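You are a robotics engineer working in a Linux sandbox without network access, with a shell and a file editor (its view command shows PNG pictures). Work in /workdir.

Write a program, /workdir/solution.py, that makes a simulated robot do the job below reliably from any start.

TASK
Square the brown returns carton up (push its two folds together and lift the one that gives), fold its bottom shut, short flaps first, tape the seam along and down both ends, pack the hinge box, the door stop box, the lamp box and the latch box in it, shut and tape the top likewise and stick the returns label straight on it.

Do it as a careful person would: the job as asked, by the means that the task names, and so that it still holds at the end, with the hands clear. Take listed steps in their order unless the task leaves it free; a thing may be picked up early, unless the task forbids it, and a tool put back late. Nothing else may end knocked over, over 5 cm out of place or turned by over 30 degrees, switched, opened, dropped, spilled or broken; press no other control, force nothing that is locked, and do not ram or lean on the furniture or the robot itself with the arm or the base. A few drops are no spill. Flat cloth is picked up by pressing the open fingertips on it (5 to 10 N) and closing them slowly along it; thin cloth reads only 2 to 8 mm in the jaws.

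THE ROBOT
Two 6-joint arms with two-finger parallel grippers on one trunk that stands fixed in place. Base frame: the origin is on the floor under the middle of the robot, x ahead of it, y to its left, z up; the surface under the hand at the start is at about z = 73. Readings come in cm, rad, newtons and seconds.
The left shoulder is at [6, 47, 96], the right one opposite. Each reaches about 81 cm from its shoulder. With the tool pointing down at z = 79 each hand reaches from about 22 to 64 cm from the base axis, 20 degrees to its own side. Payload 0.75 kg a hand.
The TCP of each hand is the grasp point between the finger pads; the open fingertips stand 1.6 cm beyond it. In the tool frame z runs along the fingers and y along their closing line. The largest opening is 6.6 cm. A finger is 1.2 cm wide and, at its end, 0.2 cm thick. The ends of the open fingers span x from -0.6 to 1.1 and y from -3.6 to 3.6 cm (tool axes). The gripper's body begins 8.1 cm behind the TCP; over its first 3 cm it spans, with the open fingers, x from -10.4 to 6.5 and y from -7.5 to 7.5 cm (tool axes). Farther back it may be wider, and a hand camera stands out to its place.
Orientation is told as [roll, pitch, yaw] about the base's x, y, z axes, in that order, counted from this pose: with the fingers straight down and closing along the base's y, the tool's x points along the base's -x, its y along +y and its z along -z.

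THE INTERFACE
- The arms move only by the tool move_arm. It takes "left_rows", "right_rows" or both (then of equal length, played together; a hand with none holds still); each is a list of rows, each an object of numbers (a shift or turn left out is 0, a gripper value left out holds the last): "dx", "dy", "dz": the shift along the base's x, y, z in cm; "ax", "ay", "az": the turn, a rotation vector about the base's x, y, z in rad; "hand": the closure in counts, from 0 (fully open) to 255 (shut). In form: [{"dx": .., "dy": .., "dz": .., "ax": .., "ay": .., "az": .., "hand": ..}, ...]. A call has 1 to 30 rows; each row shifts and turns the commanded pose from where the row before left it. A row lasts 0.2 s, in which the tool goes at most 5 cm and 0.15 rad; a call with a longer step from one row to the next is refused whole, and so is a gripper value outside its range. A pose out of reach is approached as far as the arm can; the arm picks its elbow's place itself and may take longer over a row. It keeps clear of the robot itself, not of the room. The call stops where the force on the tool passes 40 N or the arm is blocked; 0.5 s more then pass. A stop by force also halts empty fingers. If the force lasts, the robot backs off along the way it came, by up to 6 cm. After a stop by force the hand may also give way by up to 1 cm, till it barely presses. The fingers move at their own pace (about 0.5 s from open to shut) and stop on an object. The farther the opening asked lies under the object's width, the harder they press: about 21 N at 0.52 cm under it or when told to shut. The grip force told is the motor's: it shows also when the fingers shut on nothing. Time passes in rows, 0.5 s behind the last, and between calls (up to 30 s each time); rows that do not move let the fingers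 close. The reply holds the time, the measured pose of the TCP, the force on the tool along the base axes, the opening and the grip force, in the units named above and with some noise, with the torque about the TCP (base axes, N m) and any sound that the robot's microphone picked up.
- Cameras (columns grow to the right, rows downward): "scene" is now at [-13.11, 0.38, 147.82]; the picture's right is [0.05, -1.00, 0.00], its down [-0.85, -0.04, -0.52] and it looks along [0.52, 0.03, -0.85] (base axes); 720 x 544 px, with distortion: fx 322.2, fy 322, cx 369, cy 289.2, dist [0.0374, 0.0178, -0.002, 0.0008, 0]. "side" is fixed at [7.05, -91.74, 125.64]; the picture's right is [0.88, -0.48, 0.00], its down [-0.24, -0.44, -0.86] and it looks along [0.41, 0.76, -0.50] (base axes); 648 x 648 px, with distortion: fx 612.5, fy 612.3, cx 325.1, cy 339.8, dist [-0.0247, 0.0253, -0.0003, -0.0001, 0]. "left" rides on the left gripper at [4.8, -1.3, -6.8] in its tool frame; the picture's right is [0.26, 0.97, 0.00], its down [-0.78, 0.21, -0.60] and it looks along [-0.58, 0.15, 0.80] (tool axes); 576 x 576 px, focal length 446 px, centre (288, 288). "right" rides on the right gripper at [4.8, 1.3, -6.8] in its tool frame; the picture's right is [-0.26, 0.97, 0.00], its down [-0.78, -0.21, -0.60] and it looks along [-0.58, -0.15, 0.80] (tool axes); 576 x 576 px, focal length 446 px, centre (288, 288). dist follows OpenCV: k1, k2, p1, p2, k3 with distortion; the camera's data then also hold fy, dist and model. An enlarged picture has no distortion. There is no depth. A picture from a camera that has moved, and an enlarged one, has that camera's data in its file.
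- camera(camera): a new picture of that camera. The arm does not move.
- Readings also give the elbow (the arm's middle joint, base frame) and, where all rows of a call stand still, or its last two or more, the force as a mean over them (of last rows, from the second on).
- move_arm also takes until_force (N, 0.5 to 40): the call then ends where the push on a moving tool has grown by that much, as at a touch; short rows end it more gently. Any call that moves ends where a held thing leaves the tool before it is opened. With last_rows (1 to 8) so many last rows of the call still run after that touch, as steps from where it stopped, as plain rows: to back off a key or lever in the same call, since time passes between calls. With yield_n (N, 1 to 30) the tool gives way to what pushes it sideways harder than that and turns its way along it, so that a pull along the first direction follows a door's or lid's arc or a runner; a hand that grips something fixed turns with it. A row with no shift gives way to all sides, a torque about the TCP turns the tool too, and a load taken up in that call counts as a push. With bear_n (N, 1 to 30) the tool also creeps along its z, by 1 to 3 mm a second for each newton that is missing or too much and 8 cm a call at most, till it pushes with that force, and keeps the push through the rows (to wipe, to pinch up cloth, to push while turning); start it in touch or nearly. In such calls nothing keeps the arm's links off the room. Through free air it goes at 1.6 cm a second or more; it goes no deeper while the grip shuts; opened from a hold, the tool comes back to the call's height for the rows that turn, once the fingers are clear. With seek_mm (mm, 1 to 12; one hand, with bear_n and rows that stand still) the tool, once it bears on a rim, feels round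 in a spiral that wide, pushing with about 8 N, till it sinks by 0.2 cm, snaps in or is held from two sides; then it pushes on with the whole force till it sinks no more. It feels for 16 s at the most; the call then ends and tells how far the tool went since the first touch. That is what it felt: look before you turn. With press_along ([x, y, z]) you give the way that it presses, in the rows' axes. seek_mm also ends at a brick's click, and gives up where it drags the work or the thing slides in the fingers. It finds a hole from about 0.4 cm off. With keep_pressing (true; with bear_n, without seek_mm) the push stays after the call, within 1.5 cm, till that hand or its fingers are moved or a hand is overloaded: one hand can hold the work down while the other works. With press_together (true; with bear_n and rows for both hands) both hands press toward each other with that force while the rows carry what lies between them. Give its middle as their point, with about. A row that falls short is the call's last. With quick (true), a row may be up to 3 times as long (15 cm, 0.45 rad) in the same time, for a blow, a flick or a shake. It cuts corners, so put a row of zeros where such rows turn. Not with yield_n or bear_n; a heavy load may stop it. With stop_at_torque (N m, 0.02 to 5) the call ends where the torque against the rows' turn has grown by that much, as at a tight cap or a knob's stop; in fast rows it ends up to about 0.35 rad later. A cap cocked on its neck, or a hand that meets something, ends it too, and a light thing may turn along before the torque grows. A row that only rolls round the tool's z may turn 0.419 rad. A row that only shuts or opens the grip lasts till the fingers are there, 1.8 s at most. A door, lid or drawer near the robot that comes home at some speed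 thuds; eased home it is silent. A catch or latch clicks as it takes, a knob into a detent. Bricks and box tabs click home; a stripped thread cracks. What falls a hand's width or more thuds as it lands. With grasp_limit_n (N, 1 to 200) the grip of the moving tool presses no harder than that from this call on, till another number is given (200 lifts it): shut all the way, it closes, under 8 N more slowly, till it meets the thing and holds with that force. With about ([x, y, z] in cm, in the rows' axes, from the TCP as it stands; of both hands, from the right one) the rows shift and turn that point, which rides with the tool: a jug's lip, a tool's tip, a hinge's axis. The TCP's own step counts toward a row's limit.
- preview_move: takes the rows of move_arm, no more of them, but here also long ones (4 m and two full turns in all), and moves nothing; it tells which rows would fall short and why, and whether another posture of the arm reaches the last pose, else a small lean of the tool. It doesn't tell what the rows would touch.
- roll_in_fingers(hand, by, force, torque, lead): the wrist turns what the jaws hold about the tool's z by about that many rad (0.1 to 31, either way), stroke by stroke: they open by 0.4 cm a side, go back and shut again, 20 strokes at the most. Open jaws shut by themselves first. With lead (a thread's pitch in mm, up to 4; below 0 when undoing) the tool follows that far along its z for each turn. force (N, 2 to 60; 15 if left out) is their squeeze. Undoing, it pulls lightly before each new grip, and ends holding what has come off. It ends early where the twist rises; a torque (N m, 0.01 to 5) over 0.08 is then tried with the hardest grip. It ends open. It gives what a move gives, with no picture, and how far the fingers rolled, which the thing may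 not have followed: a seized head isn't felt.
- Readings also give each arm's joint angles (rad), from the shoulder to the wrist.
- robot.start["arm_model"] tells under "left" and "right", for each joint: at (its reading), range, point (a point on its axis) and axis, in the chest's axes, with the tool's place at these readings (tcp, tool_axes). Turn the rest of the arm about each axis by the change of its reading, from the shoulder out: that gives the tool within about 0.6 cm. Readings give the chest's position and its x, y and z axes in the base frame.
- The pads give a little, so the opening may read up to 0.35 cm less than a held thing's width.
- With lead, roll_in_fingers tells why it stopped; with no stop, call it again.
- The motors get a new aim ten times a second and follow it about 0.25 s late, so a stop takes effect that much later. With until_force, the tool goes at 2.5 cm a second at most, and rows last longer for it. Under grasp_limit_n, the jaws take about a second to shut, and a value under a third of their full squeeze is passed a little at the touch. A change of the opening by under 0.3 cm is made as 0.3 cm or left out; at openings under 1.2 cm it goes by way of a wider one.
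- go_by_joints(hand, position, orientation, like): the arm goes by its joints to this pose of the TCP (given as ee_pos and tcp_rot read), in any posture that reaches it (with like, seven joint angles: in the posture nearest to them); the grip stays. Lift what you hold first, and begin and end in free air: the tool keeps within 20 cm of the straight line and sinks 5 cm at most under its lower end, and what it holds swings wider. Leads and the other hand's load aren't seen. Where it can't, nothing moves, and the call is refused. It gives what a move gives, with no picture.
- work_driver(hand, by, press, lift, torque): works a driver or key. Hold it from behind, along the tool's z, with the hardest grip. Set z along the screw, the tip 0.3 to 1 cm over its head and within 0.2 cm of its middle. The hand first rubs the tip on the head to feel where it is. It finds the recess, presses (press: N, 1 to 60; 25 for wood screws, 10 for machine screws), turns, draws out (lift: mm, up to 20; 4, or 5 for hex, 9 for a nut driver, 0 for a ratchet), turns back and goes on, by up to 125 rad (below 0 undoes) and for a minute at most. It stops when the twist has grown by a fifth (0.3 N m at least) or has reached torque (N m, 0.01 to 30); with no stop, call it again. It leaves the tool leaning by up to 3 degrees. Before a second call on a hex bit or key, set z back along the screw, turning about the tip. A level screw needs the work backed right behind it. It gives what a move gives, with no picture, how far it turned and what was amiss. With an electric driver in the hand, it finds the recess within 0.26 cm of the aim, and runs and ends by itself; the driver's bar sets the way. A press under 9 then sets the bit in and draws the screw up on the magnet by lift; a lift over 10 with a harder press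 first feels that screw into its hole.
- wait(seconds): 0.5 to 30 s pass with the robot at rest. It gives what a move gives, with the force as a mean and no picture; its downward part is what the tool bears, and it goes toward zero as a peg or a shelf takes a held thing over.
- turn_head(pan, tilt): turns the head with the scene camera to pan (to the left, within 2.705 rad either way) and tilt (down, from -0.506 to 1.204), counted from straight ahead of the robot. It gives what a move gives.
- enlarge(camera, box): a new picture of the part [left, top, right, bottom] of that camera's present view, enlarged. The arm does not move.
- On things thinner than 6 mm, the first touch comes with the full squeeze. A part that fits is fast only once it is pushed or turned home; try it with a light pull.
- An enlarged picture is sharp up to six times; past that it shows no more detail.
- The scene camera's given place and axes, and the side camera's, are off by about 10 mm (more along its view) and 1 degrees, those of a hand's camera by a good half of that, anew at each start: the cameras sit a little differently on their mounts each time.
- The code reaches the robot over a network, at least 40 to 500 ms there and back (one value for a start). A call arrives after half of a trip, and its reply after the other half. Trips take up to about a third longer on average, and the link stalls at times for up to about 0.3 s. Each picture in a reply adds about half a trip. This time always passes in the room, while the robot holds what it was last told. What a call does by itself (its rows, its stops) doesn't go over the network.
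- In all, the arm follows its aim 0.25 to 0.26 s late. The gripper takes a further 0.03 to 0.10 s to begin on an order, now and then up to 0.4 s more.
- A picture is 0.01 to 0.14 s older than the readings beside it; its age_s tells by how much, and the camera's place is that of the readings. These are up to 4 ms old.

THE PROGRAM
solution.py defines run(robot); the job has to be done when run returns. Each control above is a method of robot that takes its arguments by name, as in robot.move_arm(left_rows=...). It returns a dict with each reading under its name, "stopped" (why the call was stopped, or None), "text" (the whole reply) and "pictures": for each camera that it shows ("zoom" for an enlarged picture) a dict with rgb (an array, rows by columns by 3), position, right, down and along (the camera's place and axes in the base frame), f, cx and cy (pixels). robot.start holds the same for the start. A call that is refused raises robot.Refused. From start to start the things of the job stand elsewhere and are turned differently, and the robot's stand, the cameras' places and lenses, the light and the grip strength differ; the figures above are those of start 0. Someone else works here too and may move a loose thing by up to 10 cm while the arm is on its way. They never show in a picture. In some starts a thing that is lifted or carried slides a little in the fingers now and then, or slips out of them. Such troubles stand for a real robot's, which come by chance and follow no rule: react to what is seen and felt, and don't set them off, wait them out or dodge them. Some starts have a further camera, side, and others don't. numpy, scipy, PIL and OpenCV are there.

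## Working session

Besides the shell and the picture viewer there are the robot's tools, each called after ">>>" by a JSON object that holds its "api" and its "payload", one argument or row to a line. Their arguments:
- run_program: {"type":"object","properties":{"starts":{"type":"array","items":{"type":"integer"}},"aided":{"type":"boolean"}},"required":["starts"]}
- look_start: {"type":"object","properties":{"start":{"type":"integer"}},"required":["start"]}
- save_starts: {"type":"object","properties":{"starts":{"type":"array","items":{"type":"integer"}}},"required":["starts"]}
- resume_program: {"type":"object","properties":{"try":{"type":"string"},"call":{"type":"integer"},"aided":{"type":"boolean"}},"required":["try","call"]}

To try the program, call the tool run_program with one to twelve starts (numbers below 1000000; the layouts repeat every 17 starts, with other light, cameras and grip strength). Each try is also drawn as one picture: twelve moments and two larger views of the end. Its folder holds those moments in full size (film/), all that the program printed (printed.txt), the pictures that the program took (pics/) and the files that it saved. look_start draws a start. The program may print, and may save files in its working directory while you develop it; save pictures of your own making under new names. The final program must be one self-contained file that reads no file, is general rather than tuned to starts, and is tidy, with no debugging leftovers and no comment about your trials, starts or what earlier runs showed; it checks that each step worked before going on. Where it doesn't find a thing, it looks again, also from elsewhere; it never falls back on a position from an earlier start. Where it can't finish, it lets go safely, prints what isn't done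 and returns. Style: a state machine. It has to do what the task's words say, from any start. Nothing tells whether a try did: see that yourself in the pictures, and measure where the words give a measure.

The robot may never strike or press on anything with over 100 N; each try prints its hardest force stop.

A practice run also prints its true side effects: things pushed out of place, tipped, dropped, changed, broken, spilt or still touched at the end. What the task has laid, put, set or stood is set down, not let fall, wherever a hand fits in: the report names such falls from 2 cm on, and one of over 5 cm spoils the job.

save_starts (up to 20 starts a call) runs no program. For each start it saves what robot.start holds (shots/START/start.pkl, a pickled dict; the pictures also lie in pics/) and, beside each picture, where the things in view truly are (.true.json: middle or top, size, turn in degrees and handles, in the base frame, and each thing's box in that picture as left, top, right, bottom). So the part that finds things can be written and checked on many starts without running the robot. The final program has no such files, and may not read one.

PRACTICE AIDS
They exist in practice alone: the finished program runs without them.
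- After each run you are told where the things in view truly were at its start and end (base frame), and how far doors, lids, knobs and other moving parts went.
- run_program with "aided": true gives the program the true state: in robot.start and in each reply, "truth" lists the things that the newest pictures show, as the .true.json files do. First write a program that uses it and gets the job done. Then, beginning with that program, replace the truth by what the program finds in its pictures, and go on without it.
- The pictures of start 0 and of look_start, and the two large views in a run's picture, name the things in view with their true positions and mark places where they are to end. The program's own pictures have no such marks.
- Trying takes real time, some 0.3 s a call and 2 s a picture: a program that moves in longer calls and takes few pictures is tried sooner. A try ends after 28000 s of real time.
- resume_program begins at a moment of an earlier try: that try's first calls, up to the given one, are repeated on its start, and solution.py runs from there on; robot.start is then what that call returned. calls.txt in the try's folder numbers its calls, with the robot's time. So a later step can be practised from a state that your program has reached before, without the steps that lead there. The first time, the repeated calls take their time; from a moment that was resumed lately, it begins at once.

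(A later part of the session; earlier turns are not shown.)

>>> {"api": "run_program", "payload": {
  "starts": [8,9,16,2,4,6,12],
  "aided": true
}}

```text
start 8: the program crashed; ended at 263 s after 277 calls; force stops 0; side effects: none; picture: runs/115_start8/film.png
truly, at the start (base frame, cm): brown returns carton middle [37.8, -5.2, 73.2], turned -84.0 degrees; hinge box middle [37.2, 20.4, 74.9], turned 79.0 degrees; brown returns carton inside top [33.4, -5.7, 81.8], turned -84.0 degrees; door stop box middle [39.1, 30.5, 75.4], turned 79.0 degrees; lamp box middle [29.5, 21.9, 76.3], turned 79.0 degrees; latch box middle [31.3, 32.0, 75.1], turned 79.0 degrees; returns label middle [55.6, 23.1, 80.5], turned -115.0 degrees; brown returns carton left wall middle [37.4, -1.7, 73.9], turned to 2.0 degrees (shut 90.0, open 0.0); brown returns carton left bottom flap middle [28.5, -2.7, 73.9], turned to 0.0 degrees (shut 90.0, open 0.0); brown returns carton front bottom flap middle [28.5, -6.2, 73.2], turned to 0.0 degrees (shut 90.0, open 0.0); brown returns carton left top flap middle [46.4, -0.7, 73.9], turned to 0.0 degrees (shut 90.0, open 0.0); spares tray middle [34.3, 26.3, 73.6], turned 79.0 degrees; brown returns carton front top flap middle [47.1, -4.2, 73.2], turned to 0.0 degrees (shut 90.0, open 0.0); brown returns carton back wall middle [39.6, -22.1, 74.2], turned to 178.0 degrees (shut 90.0, open 0.0); brown returns carton back bottom flap middle [30.3, -23.1, 74.2], turned to 0.0 degrees (shut 90.0, open 0.0); brown returns carton back top flap middle [49.0, -21.1, 74.2], turned to 0.0 degrees (shut 90.0, open 0.0)
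truly, at the end (base frame, cm): brown returns carton middle [37.1, -5.2, 73.2], turned -83.0 degrees; hinge box middle [37.2, 20.4, 74.9], turned 79.0 degrees; brown returns carton inside top [32.7, -5.8, 81.8], turned -83.0 degrees; door stop box middle [39.1, 30.5, 75.4], turned 79.0 degrees; lamp box middle [29.5, 21.9, 76.3], turned 79.0 degrees; latch box middle [31.3, 32.0, 75.1], turned 79.0 degrees; returns label middle [55.6, 23.1, 80.5], turned -115.0 degrees; spares tray middle [34.3, 26.3, 73.6], turned 79.0 degrees; brown returns carton right bottom flap middle [30.7, -26.7, 73.5], turned to -0.0 degrees (shut 90.0, open 0.0); brown returns carton back bottom flap middle [29.9, -23.3, 74.1], turned to 0.3 degrees (shut 90.0, open 0.0); brown returns carton right wall middle [39.7, -25.6, 73.5], turned to 2.0 degrees (shut 90.0, open 0.0); brown returns carton back wall middle [39.2, -22.1, 74.2], turned to 178.0 degrees (shut 90.0, open 0.0)
truly, parts that move: brown returns carton left wall turns from 90 (shut) to 0 (open) degrees: 2 at the start, 2 to 2 on the way, 2 at the end; brown returns carton left bottom flap turns from 90 (shut) to 0 (open) degrees: 0 at the start, 0 to 0 on the way, 0 at the end; brown returns carton front bottom flap turns from 90 (shut) to 0 (open) degrees: 0 at the start, 0 to 0.2 on the way, 0.2 at the end; brown returns carton left top flap turns from 90 (shut) to 0 (open) degrees: 0 at the start, -0.5 to 0 on the way, -0.5 at the end; brown returns carton front top flap turns from 90 (shut) to 0 (open) degrees: 0 at the start, 0 to 0.9 on the way, 0.9 at the end; brown returns carton back wall turns from 90 (shut) to 0 (open) degrees: 178 at the start, 178 to 178 on the way, 178 at the end; brown returns carton back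 bottom flap turns from 90 (shut) to 0 (open) degrees: 0 at the start, 0 to 0.3 on the way, 0.3 at the end; brown returns carton back top flap turns from 90 (shut) to 0 (open) degrees: 0 at the start, 0 to 0.4 on the way, 0.4 at the end
Traceback (most recent call last):
  File "solution.py", line 2971, in run
    raise RuntimeError('development build')
RuntimeError: development build

start 9: the program crashed; ended at 339 s after 298 calls; force stops 0; side effects: none; picture: runs/115_start9/film.png
truly, at the start (base frame, cm): hinge box middle [29.1, 18.1, 74.9], turned -69.0 degrees; brown returns carton inside top [38.6, -12.7, 81.8], turned -91.0 degrees; door stop box middle [32.9, 8.6, 75.4], turned -69.0 degrees; lamp box middle [36.4, 20.9, 76.3], turned -69.0 degrees; latch box middle [40.3, 11.5, 75.1], turned -69.0 degrees; returns label middle [52.4, 22.3, 80.5], turned -114.0 degrees; spares tray middle [34.7, 14.7, 73.6], turned -69.0 degrees; label feeder middle [54.7, 21.2, 76.7], turned -114.0 degrees; brown returns carton left bottom flap middle [34.2, -9.1, 73.9], turned to 0.0 degrees (shut 90.0, open 0.0); brown returns carton front bottom flap middle [33.7, -12.6, 73.2], turned to 0.0 degrees (shut 90.0, open 0.0); brown returns carton left wall middle [43.2, -9.3, 73.9], turned to 2.0 degrees (shut 90.0, open 0.0); brown returns carton back bottom flap middle [33.3, -29.6, 74.2], turned to 0.0 degrees (shut 90.0, open 0.0); brown returns carton right bottom flap middle [33.6, -33.1, 73.5], turned to -0.0 degrees (shut 90.0, open 0.0); brown returns carton back wall middle [42.7, -29.8, 74.2], turned to 178.0 degrees (shut 90.0, open 0.0); brown returns carton left top flap middle [52.2, -9.5, 73.9], turned to 0.0 degrees (shut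 90.0, open 0.0); brown returns carton front top flap middle [52.5, -13.0, 73.2], turned to 0.0 degrees (shut 90.0, open 0.0)
truly, at the end (base frame, cm): hinge box middle [29.1, 18.1, 74.9], turned -69.0 degrees; brown returns carton inside top [38.2, -12.9, 82.3], turned -90.0 degrees; door stop box middle [32.9, 8.6, 75.4], turned -69.0 degrees; lamp box middle [36.4, 20.9, 76.3], turned -69.0 degrees; latch box middle [40.3, 11.5, 75.1], turned -69.0 degrees; returns label middle [52.4, 22.3, 80.5], turned -114.0 degrees; blue tape gun middle [46.5, -45.0, 75.9], turned 32.0 degrees; brown returns carton right bottom flap middle [33.7, -33.1, 73.2], turned to 0.1 degrees (shut 90.0, open 0.0); brown returns carton back bottom flap middle [33.3, -29.6, 74.0], turned to -0.1 degrees (shut 90.0, open 0.0); brown returns carton right wall middle [42.7, -33.1, 73.2], turned to 2.0 degrees (shut 90.0, open 0.0); brown returns carton back wall middle [42.7, -29.6, 74.0], turned to 178.0 degrees (shut 90.0, open 0.0); brown returns carton back top flap middle [52.1, -29.6, 74.0], turned to 0.4 degrees (shut 90.0, open 0.0)
truly, parts that move: brown returns carton left bottom flap turns from 90 (shut) to 0 (open) degrees: 0 at the start, 0 to 0 on the way, 0 at the end; brown returns carton front bottom flap turns from 90 (shut) to 0 (open) degrees: 0 at the start, 0 to 0 on the way, 0 at the end; brown returns carton left wall turns from 90 (shut) to 0 (open) degrees: 2 at the start, 2 to 2 on the way, 2 at the end; brown returns carton back bottom flap turns from 90 (shut) to 0 (open) degrees: 0 at the start, -0.1 to 0 on the way, -0.1 at the end; brown returns carton right bottom flap turns from 90 (shut) to 0 (open) degrees: -0 at the start, -0 to 0.1 on the way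, 0.1 at the end; brown returns carton back wall turns from 90 (shut) to 0 (open) degrees: 178 at the start, 178 to 178 on the way, 178 at the end; brown returns carton left top flap turns from 90 (shut) to 0 (open) degrees: 0 at the start, 0 to 0 on the way, 0 at the end; brown returns carton front top flap turns from 90 (shut) to 0 (open) degrees: 0 at the start, 0 to 0.6 on the way, 0.6 at the end
Traceback (most recent call last):
  File "solution.py", line 2971, in run
    raise RuntimeError('development build')
RuntimeError: development build

start 16: the program crashed; ended at 375 s after 383 calls; force stops 0; side effects: none; picture: runs/115_start16/film.png
truly, at the start (base frame, cm): brown returns carton middle [44.1, -11.3, 73.2], turned -76.0 degrees; hinge box middle [45.2, 33.6, 74.9], turned -175.0 degrees; brown returns carton inside top [39.7, -12.4, 81.8], turned -76.0 degrees; door stop box middle [35.0, 32.8, 75.4], turned -175.0 degrees; lamp box middle [45.8, 25.8, 76.3], turned -175.0 degrees; latch box middle [35.7, 24.8, 75.1], turned -175.0 degrees; returns label middle [58.5, 22.5, 80.5], turned -106.0 degrees; brown returns carton left bottom flap middle [34.5, -10.0, 73.9], turned to 0.0 degrees (shut 90.0, open 0.0); brown returns carton front bottom flap middle [34.9, -13.5, 73.2], turned to 0.0 degrees (shut 90.0, open 0.0); spares tray middle [40.3, 29.2, 73.6], turned -175.0 degrees; brown returns carton left wall middle [43.2, -7.9, 73.9], turned to 2.0 degrees (shut 90.0, open 0.0); label feeder middle [61.0, 21.8, 76.7], turned -106.0 degrees; brown returns carton left top flap middle [52.0, -5.8, 73.9], turned to 0.0 degrees (shut 90.0, open 0.0); brown returns carton front top flap middle [53.2, -9.1, 73.2],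 turned to 0.0 degrees (shut 90.0, open 0.0); brown returns carton back bottom flap middle [38.9, -30.0, 74.2], turned to 0.0 degrees (shut 90.0, open 0.0); brown returns carton back wall middle [48.0, -27.8, 74.2], turned to 178.0 degrees (shut 90.0, open 0.0)
truly, at the end (base frame, cm): hinge box middle [45.2, 33.6, 74.9], turned -175.0 degrees; brown returns carton inside top [39.0, -9.8, 82.3], turned -80.0 degrees; door stop box middle [35.0, 32.8, 75.4], turned -175.0 degrees; lamp box middle [45.8, 25.8, 76.3], turned -175.0 degrees; latch box middle [35.7, 24.8, 75.1], turned -175.0 degrees; returns label middle [58.5, 22.5, 80.5], turned -106.0 degrees; spares tray middle [40.3, 29.2, 73.6], turned -175.0 degrees; brown returns carton right bottom flap middle [38.0, -30.5, 73.2], turned to 0.2 degrees (shut 90.0, open 0.0); brown returns carton back bottom flap middle [37.0, -27.1, 74.0], turned to 0.1 degrees (shut 90.0, open 0.0); brown returns carton right wall middle [46.8, -29.0, 73.2], turned to 2.0 degrees (shut 90.0, open 0.0); blue tape gun middle [45.5, -25.1, 76.9], turned 47.0 degrees; brown returns carton back wall middle [46.2, -25.5, 74.0], turned to 178.0 degrees (shut 90.0, open 0.0)
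truly, parts that move: brown returns carton left bottom flap turns from 90 (shut) to 0 (open) degrees: 0 at the start, 0 to 0 on the way, 0 at the end; brown returns carton front bottom flap turns from 90 (shut) to 0 (open) degrees: 0 at the start, 0 to 0.3 on the way, 0.3 at the end; brown returns carton left wall turns from 90 (shut) to 0 (open) degrees: 2 at the start, 2 to 2 on the way, 2 at the end; brown returns carton left top flap turns from 90 (shut) to 0 (open) degrees: 0 at the start, 0 to 0 on the way, 0 at the end; brown returns carton front top flap turns from 90 (shut) to 0 (open) degrees: 0 at the start, 0 to 0.4 on the way, -0 at the end; brown returns carton back bottom flap turns from 90 (shut) to 0 (open) degrees: 0 at the start, 0 to 0.2 on the way, 0.1 at the end; brown returns carton back wall turns from 90 (shut) to 0 (open) degrees: 178 at the start, 178 to 178 on the way, 178 at the end; brown returns carton right bottom flap turns from 90 (shut) to 0 (open) degrees: -0 at the start, -0 to 0.2 on the way, 0.2 at the end
Traceback (most recent call last):
  File "solution.py", line 2971, in run
    raise RuntimeError('development build')
RuntimeError: development build

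start 2: the program crashed; ended at 277 s after 259 calls; force stops 0; side effects: none; picture: runs/115_start2/film.png
truly, at the start (base frame, cm): brown returns carton middle [37.4, -9.4, 73.2], turned -93.0 degrees; hinge box middle [29.4, 10.7, 74.9], turned 3.0 degrees; brown returns carton inside top [32.9, -9.1, 81.8], turned -93.0 degrees; door stop box middle [39.6, 11.2, 75.4], turned 3.0 degrees; lamp box middle [29.0, 18.5, 76.3], turned 3.0 degrees; latch box middle [39.2, 19.2, 75.1], turned 3.0 degrees; returns label middle [52.4, 18.9, 80.5], turned -77.0 degrees; spares tray middle [34.4, 15.0, 73.6], turned 3.0 degrees; label feeder middle [54.9, 19.4, 76.7], turned -77.0 degrees; brown returns carton left bottom flap middle [28.6, -5.4, 73.9], turned to 0.0 degrees (shut 90.0, open 0.0); brown returns carton left wall middle [37.6, -5.9, 73.9], turned to 2.0 degrees (shut 90.0, open 0.0); brown returns carton front bottom flap middle [28.0, -8.9, 73.2], turned to 0.0 degrees (shut 90.0, open 0.0); brown returns carton back wall middle [36.5, -26.3, 74.2], turned to 178.0 degrees (shut 90.0, open 0.0); brown returns carton back bottom flap middle [27.1, -25.8, 74.2], turned to 0.0 degrees (shut 90.0, open 0.0); brown returns carton left top flap middle [46.6, -6.3, 73.9], turned to 0.0 degrees (shut 90.0, open 0.0); brown returns carton front top flap middle [46.8, -9.9, 73.2], turned to 0.0 degrees (shut 90.0, open 0.0)
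truly, at the end (base frame, cm): brown returns carton middle [36.8, -9.3, 73.2], turned -90.0 degrees; hinge box middle [29.4, 10.7, 74.9], turned 3.0 degrees; brown returns carton inside top [32.3, -9.3, 81.9], turned -90.0 degrees; door stop box middle [39.6, 11.2, 75.4], turned 3.0 degrees; lamp box middle [29.0, 18.5, 76.3], turned 3.0 degrees; latch box middle [39.2, 19.2, 75.1], turned 3.0 degrees; returns label middle [52.4, 18.9, 80.5], turned -77.0 degrees; blue tape gun middle [30.0, -51.3, 75.7], turned 120.0 degrees; brown returns carton right wall middle [36.8, -29.8, 73.5], turned to 2.0 degrees (shut 90.0, open 0.0); brown returns carton back bottom flap middle [27.4, -26.3, 74.1], turned to 0.5 degrees (shut 90.0, open 0.0); brown returns carton back wall middle [36.8, -26.3, 74.2], turned to 178.0 degrees (shut 90.0, open 0.0); brown returns carton back top flap middle [46.2, -26.3, 74.1], turned to 0.3 degrees (shut 90.0, open 0.0)
truly, parts that move: brown returns carton left bottom flap turns from 90 (shut) to 0 (open) degrees: 0 at the start, 0 to 0 on the way, 0 at the end; brown returns carton left wall turns from 90 (shut) to 0 (open) degrees: 2 at the start, 2 to 2 on the way, 2 at the end; brown returns carton front bottom flap turns from 90 (shut) to 0 (open) degrees: 0 at the start, 0 to 0 on the way, 0 at the end; brown returns carton back wall turns from 90 (shut) to 0 (open) degrees: 178 at the start, 178 to 178 on the way, 178 at the end; brown returns carton back bottom flap turns from 90 (shut) to 0 (open) degrees: 0 at the start, 0 to 0.5 on the way, 0.5 at the end; brown returns carton left top flap turns from 90 (shut) to 0 (open) degrees: 0 at the start, 0 to 0 on the way, 0 at the end; brown returns carton front top flap turns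 from 90 (shut) to 0 (open) degrees: 0 at the start, 0 to 0 on the way, 0 at the end; brown returns carton back top flap turns from 90 (shut) to 0 (open) degrees: 0 at the start, 0 to 0.3 on the way, 0.3 at the end
Traceback (most recent call last):
  File "solution.py", line 2971, in run
    raise RuntimeError('development build')
RuntimeError: development build

start 4: the program crashed; ended at 286 s after 222 calls; force stops 0; side effects: none; picture: runs/115_start4/film.png
truly, at the start (base frame, cm): brown returns carton middle [46.1, -14.3, 73.2], turned -106.0 degrees; hinge box middle [29.7, 10.4, 74.9], turned 8.0 degrees; brown returns carton inside top [41.8, -13.1, 81.8], turned -106.0 degrees; door stop box middle [39.8, 11.8, 75.4], turned 8.0 degrees; lamp box middle [28.6, 18.1, 76.3], turned 8.0 degrees; latch box middle [38.7, 19.7, 75.1], turned 8.0 degrees; returns label middle [52.4, 7.9, 80.5], turned -78.0 degrees; spares tray middle [34.3, 15.1, 73.6], turned 8.0 degrees; brown returns carton back bottom flap middle [32.5, -28.1, 74.2], turned to 0.0 degrees (shut 90.0, open 0.0); brown returns carton back wall middle [41.5, -30.6, 74.2], turned to 178.0 degrees (shut 90.0, open 0.0); brown returns carton front bottom flap middle [37.1, -11.7, 73.2], turned to 0.0 degrees (shut 90.0, open 0.0); brown returns carton left bottom flap middle [38.4, -8.5, 73.9], turned to 0.0 degrees (shut 90.0, open 0.0); brown returns carton right bottom flap middle [31.9, -31.6, 73.5], turned to -0.0 degrees (shut 90.0, open 0.0); brown returns carton left wall middle [47.1, -10.9, 73.9], turned to 2.0 degrees (shut 90.0, open 0.0); brown returns carton right wall middle [40.6, -34.0, 73.5], turned to 2.0 degrees (shut 90.0, open 0.0); label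 feeder middle [55.0, 8.4, 76.7], turned -78.0 degrees
truly, at the end (base frame, cm): hinge box middle [29.7, 10.4, 74.9], turned 8.0 degrees; brown returns carton inside top [41.8, -12.9, 81.9], turned -106.0 degrees; door stop box middle [39.8, 11.8, 75.4], turned 8.0 degrees; lamp box middle [28.6, 18.1, 76.3], turned 8.0 degrees; latch box middle [38.7, 19.7, 75.1], turned 8.0 degrees; returns label middle [52.4, 7.9, 80.5], turned -78.0 degrees; brown returns carton right bottom flap middle [31.8, -31.4, 73.5], turned to 0.1 degrees (shut 90.0, open 0.0); brown returns carton right wall middle [40.4, -33.8, 73.5], turned to 2.0 degrees (shut 90.0, open 0.0); brown returns carton back bottom flap middle [32.4, -27.9, 74.1], turned to 0.1 degrees (shut 90.0, open 0.0); blue tape gun middle [57.4, -52.6, 77.9], turned 97.0 degrees; brown returns carton back wall middle [41.4, -30.4, 74.2], turned to 178.0 degrees (shut 90.0, open 0.0); brown returns carton right top flap middle [49.1, -36.3, 73.5], turned to -0.2 degrees (shut 90.0, open 0.0); brown returns carton back top flap middle [50.4, -33.0, 74.1], turned to 0.5 degrees (shut 90.0, open 0.0)
truly, parts that move: brown returns carton back bottom flap turns from 90 (shut) to 0 (open) degrees: 0 at the start, 0 to 0.1 on the way, 0.1 at the end; brown returns carton back wall turns from 90 (shut) to 0 (open) degrees: 178 at the start, 178 to 178 on the way, 178 at the end; brown returns carton front bottom flap turns from 90 (shut) to 0 (open) degrees: 0 at the start, 0 to 0 on the way, 0 at the end; brown returns carton left bottom flap turns from 90 (shut) to 0 (open) degrees: 0 at the start, 0 to 0 on the way, 0 at the end; brown returns carton right bottom flap turns from 90 (shut) to 0 (open) degrees: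 -0 at the start, -0 to 0.1 on the way, 0.1 at the end; brown returns carton left wall turns from 90 (shut) to 0 (open) degrees: 2 at the start, 2 to 2 on the way, 2 at the end; brown returns carton right wall turns from 90 (shut) to 0 (open) degrees: 2 at the start, 2 to 2 on the way, 2 at the end; brown returns carton back top flap turns from 90 (shut) to 0 (open) degrees: 0 at the start, 0 to 0.5 on the way, 0.5 at the end
Traceback (most recent call last):
  File "solution.py", line 2971, in run
    raise RuntimeError('development build')
RuntimeError: development build

start 6: the program crashed; ended at 305 s after 221 calls; force stops 0; side effects: returns gun on the floor; picture: runs/115_start6/film.png
truly, at the start (base frame, cm): brown returns carton middle [43.9, -12.5, 73.2], turned -90.0 degrees; hinge box middle [34.7, 18.7, 74.9], turned -89.0 degrees; brown returns carton inside top [39.5, -12.5, 81.8], turned -90.0 degrees; door stop box middle [34.8, 8.5, 75.4], turned -89.0 degrees; lamp box middle [42.5, 18.7, 76.3], turned -89.0 degrees; latch box middle [42.8, 8.5, 75.1], turned -89.0 degrees; returns label middle [58.1, 14.8, 80.5], turned -124.0 degrees; spares tray middle [38.7, 13.5, 73.6], turned -89.0 degrees; brown returns carton left bottom flap middle [34.9, -9.0, 73.9], turned to 0.0 degrees (shut 90.0, open 0.0); brown returns carton front bottom flap middle [34.5, -12.5, 73.2], turned to 0.0 degrees (shut 90.0, open 0.0); brown returns carton back bottom flap middle [34.7, -29.5, 74.2], turned to 0.0 degrees (shut 90.0, open 0.0); brown returns carton left wall middle [43.9, -8.9, 73.9], turned to 2.0 degrees (shut 90.0, open 0.0); label feeder middle [60.2, 13.4, 76.7], turned -124.0 degrees; brown returns carton back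 wall middle [44.1, -29.4, 74.2], turned to 178.0 degrees (shut 90.0, open 0.0); brown returns carton right bottom flap middle [35.1, -33.0, 73.5], turned to -0.0 degrees (shut 90.0, open 0.0); brown returns carton right wall middle [44.1, -33.0, 73.5], turned to 2.0 degrees (shut 90.0, open 0.0)
truly, at the end (base frame, cm): hinge box middle [34.7, 18.7, 74.9], turned -89.0 degrees; brown returns carton inside top [39.3, -12.3, 81.9], turned -89.0 degrees; door stop box middle [34.8, 8.5, 75.4], turned -89.0 degrees; lamp box middle [42.5, 18.7, 76.3], turned -89.0 degrees; latch box middle [42.8, 8.5, 75.1], turned -89.0 degrees; returns label middle [58.1, 14.8, 80.5], turned -124.0 degrees; brown returns carton right bottom flap middle [35.2, -32.9, 73.5], turned to -0.1 degrees (shut 90.0, open 0.0); brown returns carton back bottom flap middle [34.8, -29.4, 74.1], turned to 0.5 degrees (shut 90.0, open 0.0); brown returns carton right wall middle [44.2, -32.8, 73.5], turned to 2.0 degrees (shut 90.0, open 0.0); brown returns carton back wall middle [44.1, -29.2, 74.2], turned to 178.0 degrees (shut 90.0, open 0.0); brown returns carton right top flap middle [53.2, -32.5, 73.5], turned to 0.3 degrees (shut 90.0, open 0.0)
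truly, parts that move: brown returns carton left bottom flap turns from 90 (shut) to 0 (open) degrees: 0 at the start, 0 to 0 on the way, 0 at the end; brown returns carton front bottom flap turns from 90 (shut) to 0 (open) degrees: 0 at the start, 0 to 0 on the way, 0 at the end; brown returns carton back bottom flap turns from 90 (shut) to 0 (open) degrees: 0 at the start, 0 to 0.5 on the way, 0.5 at the end; brown returns carton left wall turns from 90 (shut) to 0 (open) degrees: 2 at the start, 2 to 2 on the way, 2 at the end; brown returns carton back wall turns from 90 (shut) to 0 (open) degrees: 178 at the start, 178 to 178 on the way, 178 at the end; brown returns carton right bottom flap turns from 90 (shut) to 0 (open) degrees: -0 at the start, -0.1 to -0 on the way, -0.1 at the end; brown returns carton right wall turns from 90 (shut) to 0 (open) degrees: 2 at the start, 2 to 2 on the way, 2 at the end; brown returns carton left top flap turns from 90 (shut) to 0 (open) degrees: 0 at the start, 0 to 0 on the way, 0 at the end
Traceback (most recent call last):
  File "solution.py", line 2971, in run
    raise RuntimeError('development build')
RuntimeError: development build

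start 12: the program crashed; ended at 360 s after 284 calls; force stops 0; side effects: none; picture: runs/115_start12/film.png
truly, at the start (base frame, cm): brown returns carton middle [45.7, -17.2, 73.2], turned -96.0 degrees; hinge box middle [32.2, 16.0, 74.9], turned -99.0 degrees; brown returns carton inside top [41.3, -16.7, 81.8], turned -96.0 degrees; door stop box middle [30.6, 5.9, 75.4], turned -99.0 degrees; lamp box middle [39.9, 14.8, 76.3], turned -99.0 degrees; latch box middle [38.5, 4.7, 75.1], turned -99.0 degrees; returns label middle [54.4, 10.2, 80.5], turned -107.0 degrees; spares tray middle [35.3, 10.3, 73.6], turned -99.0 degrees; label feeder middle [56.9, 9.4, 76.7], turned -107.0 degrees; brown returns carton left bottom flap middle [37.2, -12.7, 73.9], turned to 0.0 degrees (shut 90.0, open 0.0); brown returns carton back bottom flap middle [34.6, -33.0, 74.2], turned to 0.0 degrees (shut 90.0, open 0.0); brown returns carton left wall middle [46.1, -13.7, 73.9], turned to 2.0 degrees (shut 90.0, open 0.0); brown returns carton front bottom flap middle [36.4, -16.2, 73.2], turned to 0.0 degrees (shut 90.0, open 0.0); brown returns carton back wall middle [43.9, -34.1, 74.2], turned to 178.0 degrees (shut 90.0, open 0.0); brown returns carton left top flap middle [55.1, -14.7, 73.9], turned to 0.0 degrees (shut 90.0, open 0.0); brown returns carton back top flap middle [53.2, -35.1, 74.2], turned to 0.0 degrees (shut 90.0, open 0.0)
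truly, at the end (base frame, cm): brown returns carton middle [43.4, -13.3, 73.9], turned -104.0 degrees; hinge box middle [32.1, 16.0, 74.9], turned -99.0 degrees; brown returns carton inside top [39.0, -12.6, 82.5], turned -104.0 degrees; door stop box middle [30.6, 5.9, 75.4], turned -99.0 degrees; lamp box middle [39.9, 14.8, 76.3], turned -99.0 degrees; latch box middle [38.5, 4.7, 75.1], turned -99.0 degrees; returns label middle [54.4, 10.2, 80.5], turned -107.0 degrees; blue tape gun middle [40.7, -63.4, 77.9], turned 71.0 degrees; brown returns carton right bottom flap middle [29.8, -31.1, 73.3], turned to -0.2 degrees (shut 90.0, open 0.0); brown returns carton right wall middle [38.5, -33.2, 73.3], turned to 2.0 degrees (shut 90.0, open 0.0); brown returns carton back bottom flap middle [30.2, -27.6, 74.2], turned to 0.1 degrees (shut 90.0, open 0.0); brown returns carton back wall middle [39.3, -29.8, 74.1], turned to 178.0 degrees (shut 90.0, open 0.0); brown returns carton right top flap middle [47.2, -35.4, 73.2], turned to 0.1 degrees (shut 90.0, open 0.0); brown returns carton back top flap middle [48.5, -32.1, 74.1], turned to 0.3 degrees (shut 90.0, open 0.0)
truly, parts that move: brown returns carton left bottom flap turns from 90 (shut) to 0 (open) degrees: 0 at the start, 0 to 0 on the way, 0 at the end; brown returns carton back bottom flap turns from 90 (shut) to 0 (open) degrees: 0 at the start, 0 to 0.1 on the way, 0.1 at the end; brown returns carton left wall turns from 90 (shut) to 0 (open) degrees: 2 at the start, 2 to 2 on the way, 2 at the end; brown returns carton front bottom flap turns from 90 (shut) to 0 (open) degrees: 0 at the start, 0 to 0 on the way, 0 at the end; brown returns carton back wall turns from 90 (shut) to 0 (open)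 degrees: 178 at the start, 178 to 178 on the way, 178 at the end; brown returns carton left top flap turns from 90 (shut) to 0 (open) degrees: 0 at the start, -0.6 to 0 on the way, -0.6 at the end; brown returns carton back top flap turns from 90 (shut) to 0 (open) degrees: 0 at the start, 0 to 0.4 on the way, 0.3 at the end; brown returns carton front top flap turns from 90 (shut) to 0 (open) degrees: 0 at the start, 0 to 0.9 on the way, 0.9 at the end
Traceback (most recent call last):
  File "solution.py", line 2971, in run
    raise RuntimeError('development build')
RuntimeError: development build
```

```bash
cd /workdir; for s in 8 9 16 2 4 6 12; do echo "##### $s"; sed -n '/== drag_flat/,$p' runs/115_start$s/log.txt | grep "^DROP\|^TROUBLE\|^BACK\|^   !\|^== \|Exception\|Error" | cut -c1-130 | head -22; done; cat dev/cfg.py
```

```text
##### 8
== drag_flat n=73 t=63.6
== fetch_gun n=73 t=63.6
== return_gun n=88 t=102.1
== see_gun_back n=98 t=124.8
== fetch_gun n=99 t=124.8
DROP 0.77 [ 47.5 -31.1  96.4] [ 0.5  0.9 -0.1] [-0.3  0.3  0.9]
== see_gun_back n=117 t=160.8
TROUBLE the tape gun is nowhere to be seen
== see_gun_back n=167 t=192.0
TROUBLE the tape gun is nowhere to be seen
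== see_gun_back n=225 t=229.8
TROUBLE the tape gun is nowhere to be seen
    if not _chain(job,job.see_gun_back,('check_tape',)): raise Exception('no rescue')
Exception: no rescue
##### 9
== drag_flat n=73 t=73.9
== fetch_gun n=73 t=73.9
== return_gun n=91 t=123.7
== see_gun_back n=100 t=145.8
== fetch_gun n=101 t=145.8
DROP 0.68 [ 47.8 -37.1  97.6] [ 0.4  0.9 -0.2] [-0.5  0.4  0.8]
== see_gun_back n=122 t=188.5
TROUBLE the tape gun is nowhere to be seen
== see_gun_back n=180 t=236.3
TROUBLE the tape gun is nowhere to be seen
== see_gun_back n=238 t=286.2
TROUBLE the tape gun is nowhere to be seen
    if not _chain(job,job.see_gun_back,('check_tape',)): raise Exception('no rescue')
Exception: no rescue
##### 16
== drag_flat n=73 t=62.4
== fetch_gun n=73 t=62.4
== return_gun n=87 t=99.7
== see_gun_back n=97 t=122.0
== fetch_gun n=98 t=122.0
DROP 0.79 [ 53.5 -33.8  99. ] [0.6 0.8 0.2] [-0.5  0.2  0.9]
   ! 115 154.0 ['heard: thud']
== see_gun_back n=118 t=159.2
== fetch_gun n=122 t=159.2
== return_gun n=132 t=173.3
== see_gun_back n=140 t=188.8
BACK True
== fetch_gun n=141 t=188.8
DROP 0.5 [ 47.4 -23.6 105.8] [-0.1  1.  -0.2] [-0.9 -0.   0.4]
   ! 161 221.4 ['heard: thud']
== see_gun_back n=163 t=225.2
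TROUBLE the tape gun is nowhere to be seen
== see_gun_back n=233 t=273.1
TROUBLE the tape gun is nowhere to be seen
== see_gun_back n=303 t=320.7
TROUBLE the tape gun is nowhere to be seen
    if not _chain(job,job.see_gun_back,('check_tape',)): raise Exception('no rescue')
##### 2
== drag_flat n=73 t=68.2
== fetch_gun n=73 t=68.2
== return_gun n=88 t=109.2
== see_gun_back n=99 t=131.4
== fetch_gun n=100 t=131.4
DROP 0.64 [ 48.5 -37.8  99.1] [ 0.3  0.9 -0. ] [-0.6  0.2  0.7]
   ! 120 169.9 ['heard: thud']
== see_gun_back n=122 t=173.6
TROUBLE the tape gun is nowhere to be seen
== see_gun_back n=169 t=208.5
TROUBLE the tape gun is nowhere to be seen
== see_gun_back n=209 t=238.6
TROUBLE the tape gun is nowhere to be seen
    if not _chain(job,job.see_gun_back,('check_tape',)): raise Exception('no rescue')
Exception: no rescue
##### 4
== drag_flat n=72 t=74.9
== fetch_gun n=72 t=74.9
== return_gun n=87 t=121.9
== see_gun_back n=96 t=143.6
== fetch_gun n=97 t=143.6
DROP 0.57 [ 51.1 -38.4 100.9] [ 0.3  0.9 -0.3] [-0.7  0.4  0.6]
== see_gun_back n=116 t=184.4
TROUBLE the tape gun is nowhere to be seen
== see_gun_back n=150 t=217.1
TROUBLE the tape gun is nowhere to be seen
== see_gun_back n=184 t=250.5
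TROUBLE the tape gun is nowhere to be seen
    if not _chain(job,job.see_gun_back,('check_tape',)): raise Exception('no rescue')
Exception: no rescue
##### 6
== drag_flat n=72 t=81.8
== fetch_gun n=72 t=81.8
== return_gun n=89 t=130.3
== see_gun_back n=98 t=153.8
== fetch_gun n=99 t=153.8
DROP 0.53 [ 48.8 -26.5 105. ] [-0.1  1.  -0.1] [-0.9  0.   0.5]
   ! 117 192.3 ['heard: thud, thud, thud']
== see_gun_back n=117 t=192.3
TROUBLE the tape gun is nowhere to be seen
== see_gun_back n=151 t=229.2
TROUBLE the tape gun is nowhere to be seen
== see_gun_back n=185 t=266.5
TROUBLE the tape gun is nowhere to be seen
    if not _chain(job,job.see_gun_back,('check_tape',)): raise Exception('no rescue')
Exception: no rescue
##### 12
== drag_flat n=72 t=71.2
== fetch_gun n=72 t=71.2
== return_gun n=86 t=116.5
== see_gun_back n=95 t=136.5
== fetch_gun n=96 t=136.5
DROP 0.68 [ 51.  -48.5  96.2] [ 0.5  0.8 -0.3] [-0.4  0.5  0.8]
   ! 112 171.0 ['heard: thud, thud']
== see_gun_back n=114 t=174.6
== fetch_gun n=118 t=174.6
== rescue_gun n=119 t=174.6
== see_gun_back n=130 t=197.4
== fetch_gun n=131 t=197.4
== return_gun n=141 t=210.9
== see_gun_back n=149 t=224.3
BACK True
== fetch_gun n=150 t=224.3
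DROP 0.6 [ 50.2 -45.4  98.4] [ 0.3  0.9 -0.3] [-0.6  0.4  0.7]
   ! 166 259.6 ['heard: thud']
== see_gun_back n=168 t=263.1
TROUBLE the tape gun is nowhere to be seen
== see_gun_back n=206 t=293.4
TROUBLE the tape gun is nowhere to be seen
STOP=None; LOOPS=14; RECOVER=True; TROUBLES=10
def _chain(job,state,until,most=12):
    a=job.arms; bad=0
    for _ in range(most):
        if state.__name__ in until: return True
        print(f'== {state.__name__} n={a.robot.n} t={a.robot.t}')
        if state.__name__=='rescue_gun':
            def gl(left=None,right=None,**k):
                if isinstance(right,list) and len(right)>8:
                    for part in (right[:2],right[2:6],right[6:7],right[7:8],right[8:]): Arms.glide(a,right=part,**k); snap(a.robot,a.pose(RIGHT).p-8*Z,24,'scene')
                else: Arms.glide(a,left,right,**k)
                if isinstance(right,list) and len(right)==3: snap(a.robot,a.pose(RIGHT).p,24,'scene')
            a.glide=gl
        try: state=state()
        except Trouble as t:
            print('TROUBLE',t); bad+=1
            if bad>2: return False
            job.withdraw(RIGHT)
            try: job.clear_hands()
            except Trouble as t: print('TROUBLE2',t)
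            state=job.see_gun_back if job.taped else job.fetch_gun
        finally: a.__dict__.pop('glide',None)
def _probe(job):
    a=job.arms; job.carton=job.home.but(near=89,far=89,left=89,right=89)
    rng=np.random.default_rng(int(abs(job.gun.p[1])*1000))
    for k in range(4):
        job.taped=False; job.errands=0
        if not _chain(job,job.fetch_gun,('tape_right_end',)): raise Exception('no fetch')
        job.travel(RIGHT,[job.roller(*s).pose for s in TAPE_WAY],gently=True)
        job.check_gun(8)
        a.glide(right=[job.roller(*s).pose for s in TAPE_AWAY[-1:]],step=3)
        job.taped=True
        if k==0: _chain(job,job.return_gun,('check_tape',)); continue
        way=job.gun_way(job.gun_home,GUN_LAID,GUN_MIDDLE)[0]
        share=rng.uniform(0.5,0.8); q0=a.posture(RIGHT); q1=sorted(a.postures_for(RIGHT,way[::-1],True),key=lambda q:q[4]<0)[0]
        a.go_to(RIGHT,[q0+share*(q1-q0)],job.others(),True)
        g=a.pose(RIGHT)@job.held; print('DROP',round(share,2),g.at(GUN_MIDDLE),g.R[:,0],g.R[:,2])
        a.grip(RIGHT,JAW); a.carry(RIGHT); a.wait(1); job.park(RIGHT)
        if not _chain(job,job.see_gun_back,('check_tape',)): raise Exception('no rescue')
        print('BACK',job.gun_in_place)
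    raise Exception('end')
HOOK={'drag_flat':_probe}
```

```bash
cd /workdir; ls runs/115_start9 | head -20; for s in 8 9 16 2 4 6 12; do echo "##### $s"; grep -ih "gun" runs/115_start$s/*.txt | grep -v "^==\|^TROUBLE\|job\." | cut -c1-200 | tail -3; done; grep -n "def find_gun" -A60 src/d_look.py | head -120
```

```text
calls.txt
film
film.png
log.txt
looks.pkl
pics
printed.txt
shots.pkl
solution.py
states.pkl
##### 8
    see n=273 right blue tape gun (54.4 -49.7 75.9) 49 moved 0.1 q0.45 a28/148 
    see n=274 scene blue tape gun (54.9 -49.6 75.9) 34 moved 0.4 q0.23 a86/153 
    see n=275 right blue tape gun (54.5 -49.8 75.9) 45 moved 0.1 q0.36 a27/146 
##### 9
    see n=294 right blue tape gun (42.4 -46.3 75.9) 26 moved 0.8 q0.26 a17/132 err roller (4.6 10.1 0.6)(174.7 10.7 4.0) up[0. 0. 1.]
    see n=295 scene blue tape gun (37.9 -49.2 75.9) 18 moved 0.6 q0.20 a78/151 err roller (-1.8 13.3 -0.0)(173.3 23.2 3.4) up[0. 0. 1.]
    see n=296 right blue tape gun (38.2 -49.2 75.9) 11 moved 0.4 q0.22 a38/131 err roller (-2.7 15.7 1.2)(-171.7 -32.4 -2.9) up[0. 0. 1.]
##### 16
    see n=368 scene blue tape gun (37.6 -18.7 75.9) -33 moved 0.3 q0.25 a33/133 err roller (-14.1 18.7 0.4)(133.9 112.6 3.7) up[0. 0. 1.]
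    see n=372 scene blue tape gun (37.5 -19.1 75.9) -32 moved 1.2 q0.29 a35/132 err roller (-13.9 18.9 0.4)(135.3 111.0 3.8) up[0. 0. 1.]
    see n=376 scene blue tape gun (37.1 -20.1 75.9) -27 moved 0.5 q0.25 a34/127 err roller (-12.9 19.1 0.5)(139.8 105.4 4.1) up[0. 0. 1.]
##### 2
    see n=255 right blue tape gun (34.0 -61.6 75.9) -61 moved 0.0 q0.62 a33/138 err roller (-48.4 -0.3 -2.8)(-1.7 175.7 -0.2) up[0. 0. 1.]
    see n=256 scene blue tape gun (35.3 -64.1 75.9) -60 moved 3.5 q-0.60 a69/124 err roller (-51.3 0.2 -3.0)(0.4 175.7 -0.2) up[0. 0. 1.]
    see n=257 right blue tape gun (33.7 -61.0 75.9) -61 moved 0.0 q0.60 a33/139 err roller (-47.7 -0.0 -2.7)(-0.7 175.7 -0.2) up[0. 0. 1.]
##### 4
    see n=213 scene blue tape gun (24.4 8.4 75.9) -147 moved 2.5 q0.03 a22/135 err roller (43.2 3.5 -47.5)(-55.2 87.7 88.3) up[0. 0. 1.]
    see n=219 scene blue tape gun (69.2 -49.1 75.9) 166 moved 1.5 q-0.16 a94/131 err roller (-0.5 3.2 -8.5)(-78.3 52.7 53.4) up[0. 0. 1.]
    see n=220 right blue tape gun (69.7 -47.8 75.9) 173 moved 0.1 q0.12 a85/129 err roller (-1.9 3.2 -9.1)(-75.7 58.1 58.8) up[0. 0. 1.]
##### 6
    see n=206 scene blue tape gun (22.8 -12.7 75.9) 100 moved 0.1 q0.31 a7/145 
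    see n=210 scene blue tape gun (22.3 -17.0 75.9) 101 moved 0.8 q-0.33 a13/143 
    see n=214 scene blue tape gun (21.9 -16.9 75.9) 98 moved 1.2 q0.31 a5/146 
##### 12
    see n=280 right blue tape gun (38.0 -72.3 75.9) -111 moved 0.2 q0.23 a33/147 err roller (-45.4 -5.0 3.4)(-23.4 115.9 -116.3) up[0. 0. 1.]
    see n=281 scene blue tape gun (37.8 -74.2 75.9) -111 moved 1.1 q-0.45 a104/143 err roller (-47.1 -5.7 2.9)(-23.3 115.9 -116.3) up[0. 0. 1.]
    see n=282 right blue tape gun (37.8 -72.7 75.9) -111 moved 2.3 q0.23 a33/148 err roller (-45.8 -5.1 3.4)(-23.1 115.8 -116.2) up[0. 0. 1.]
```

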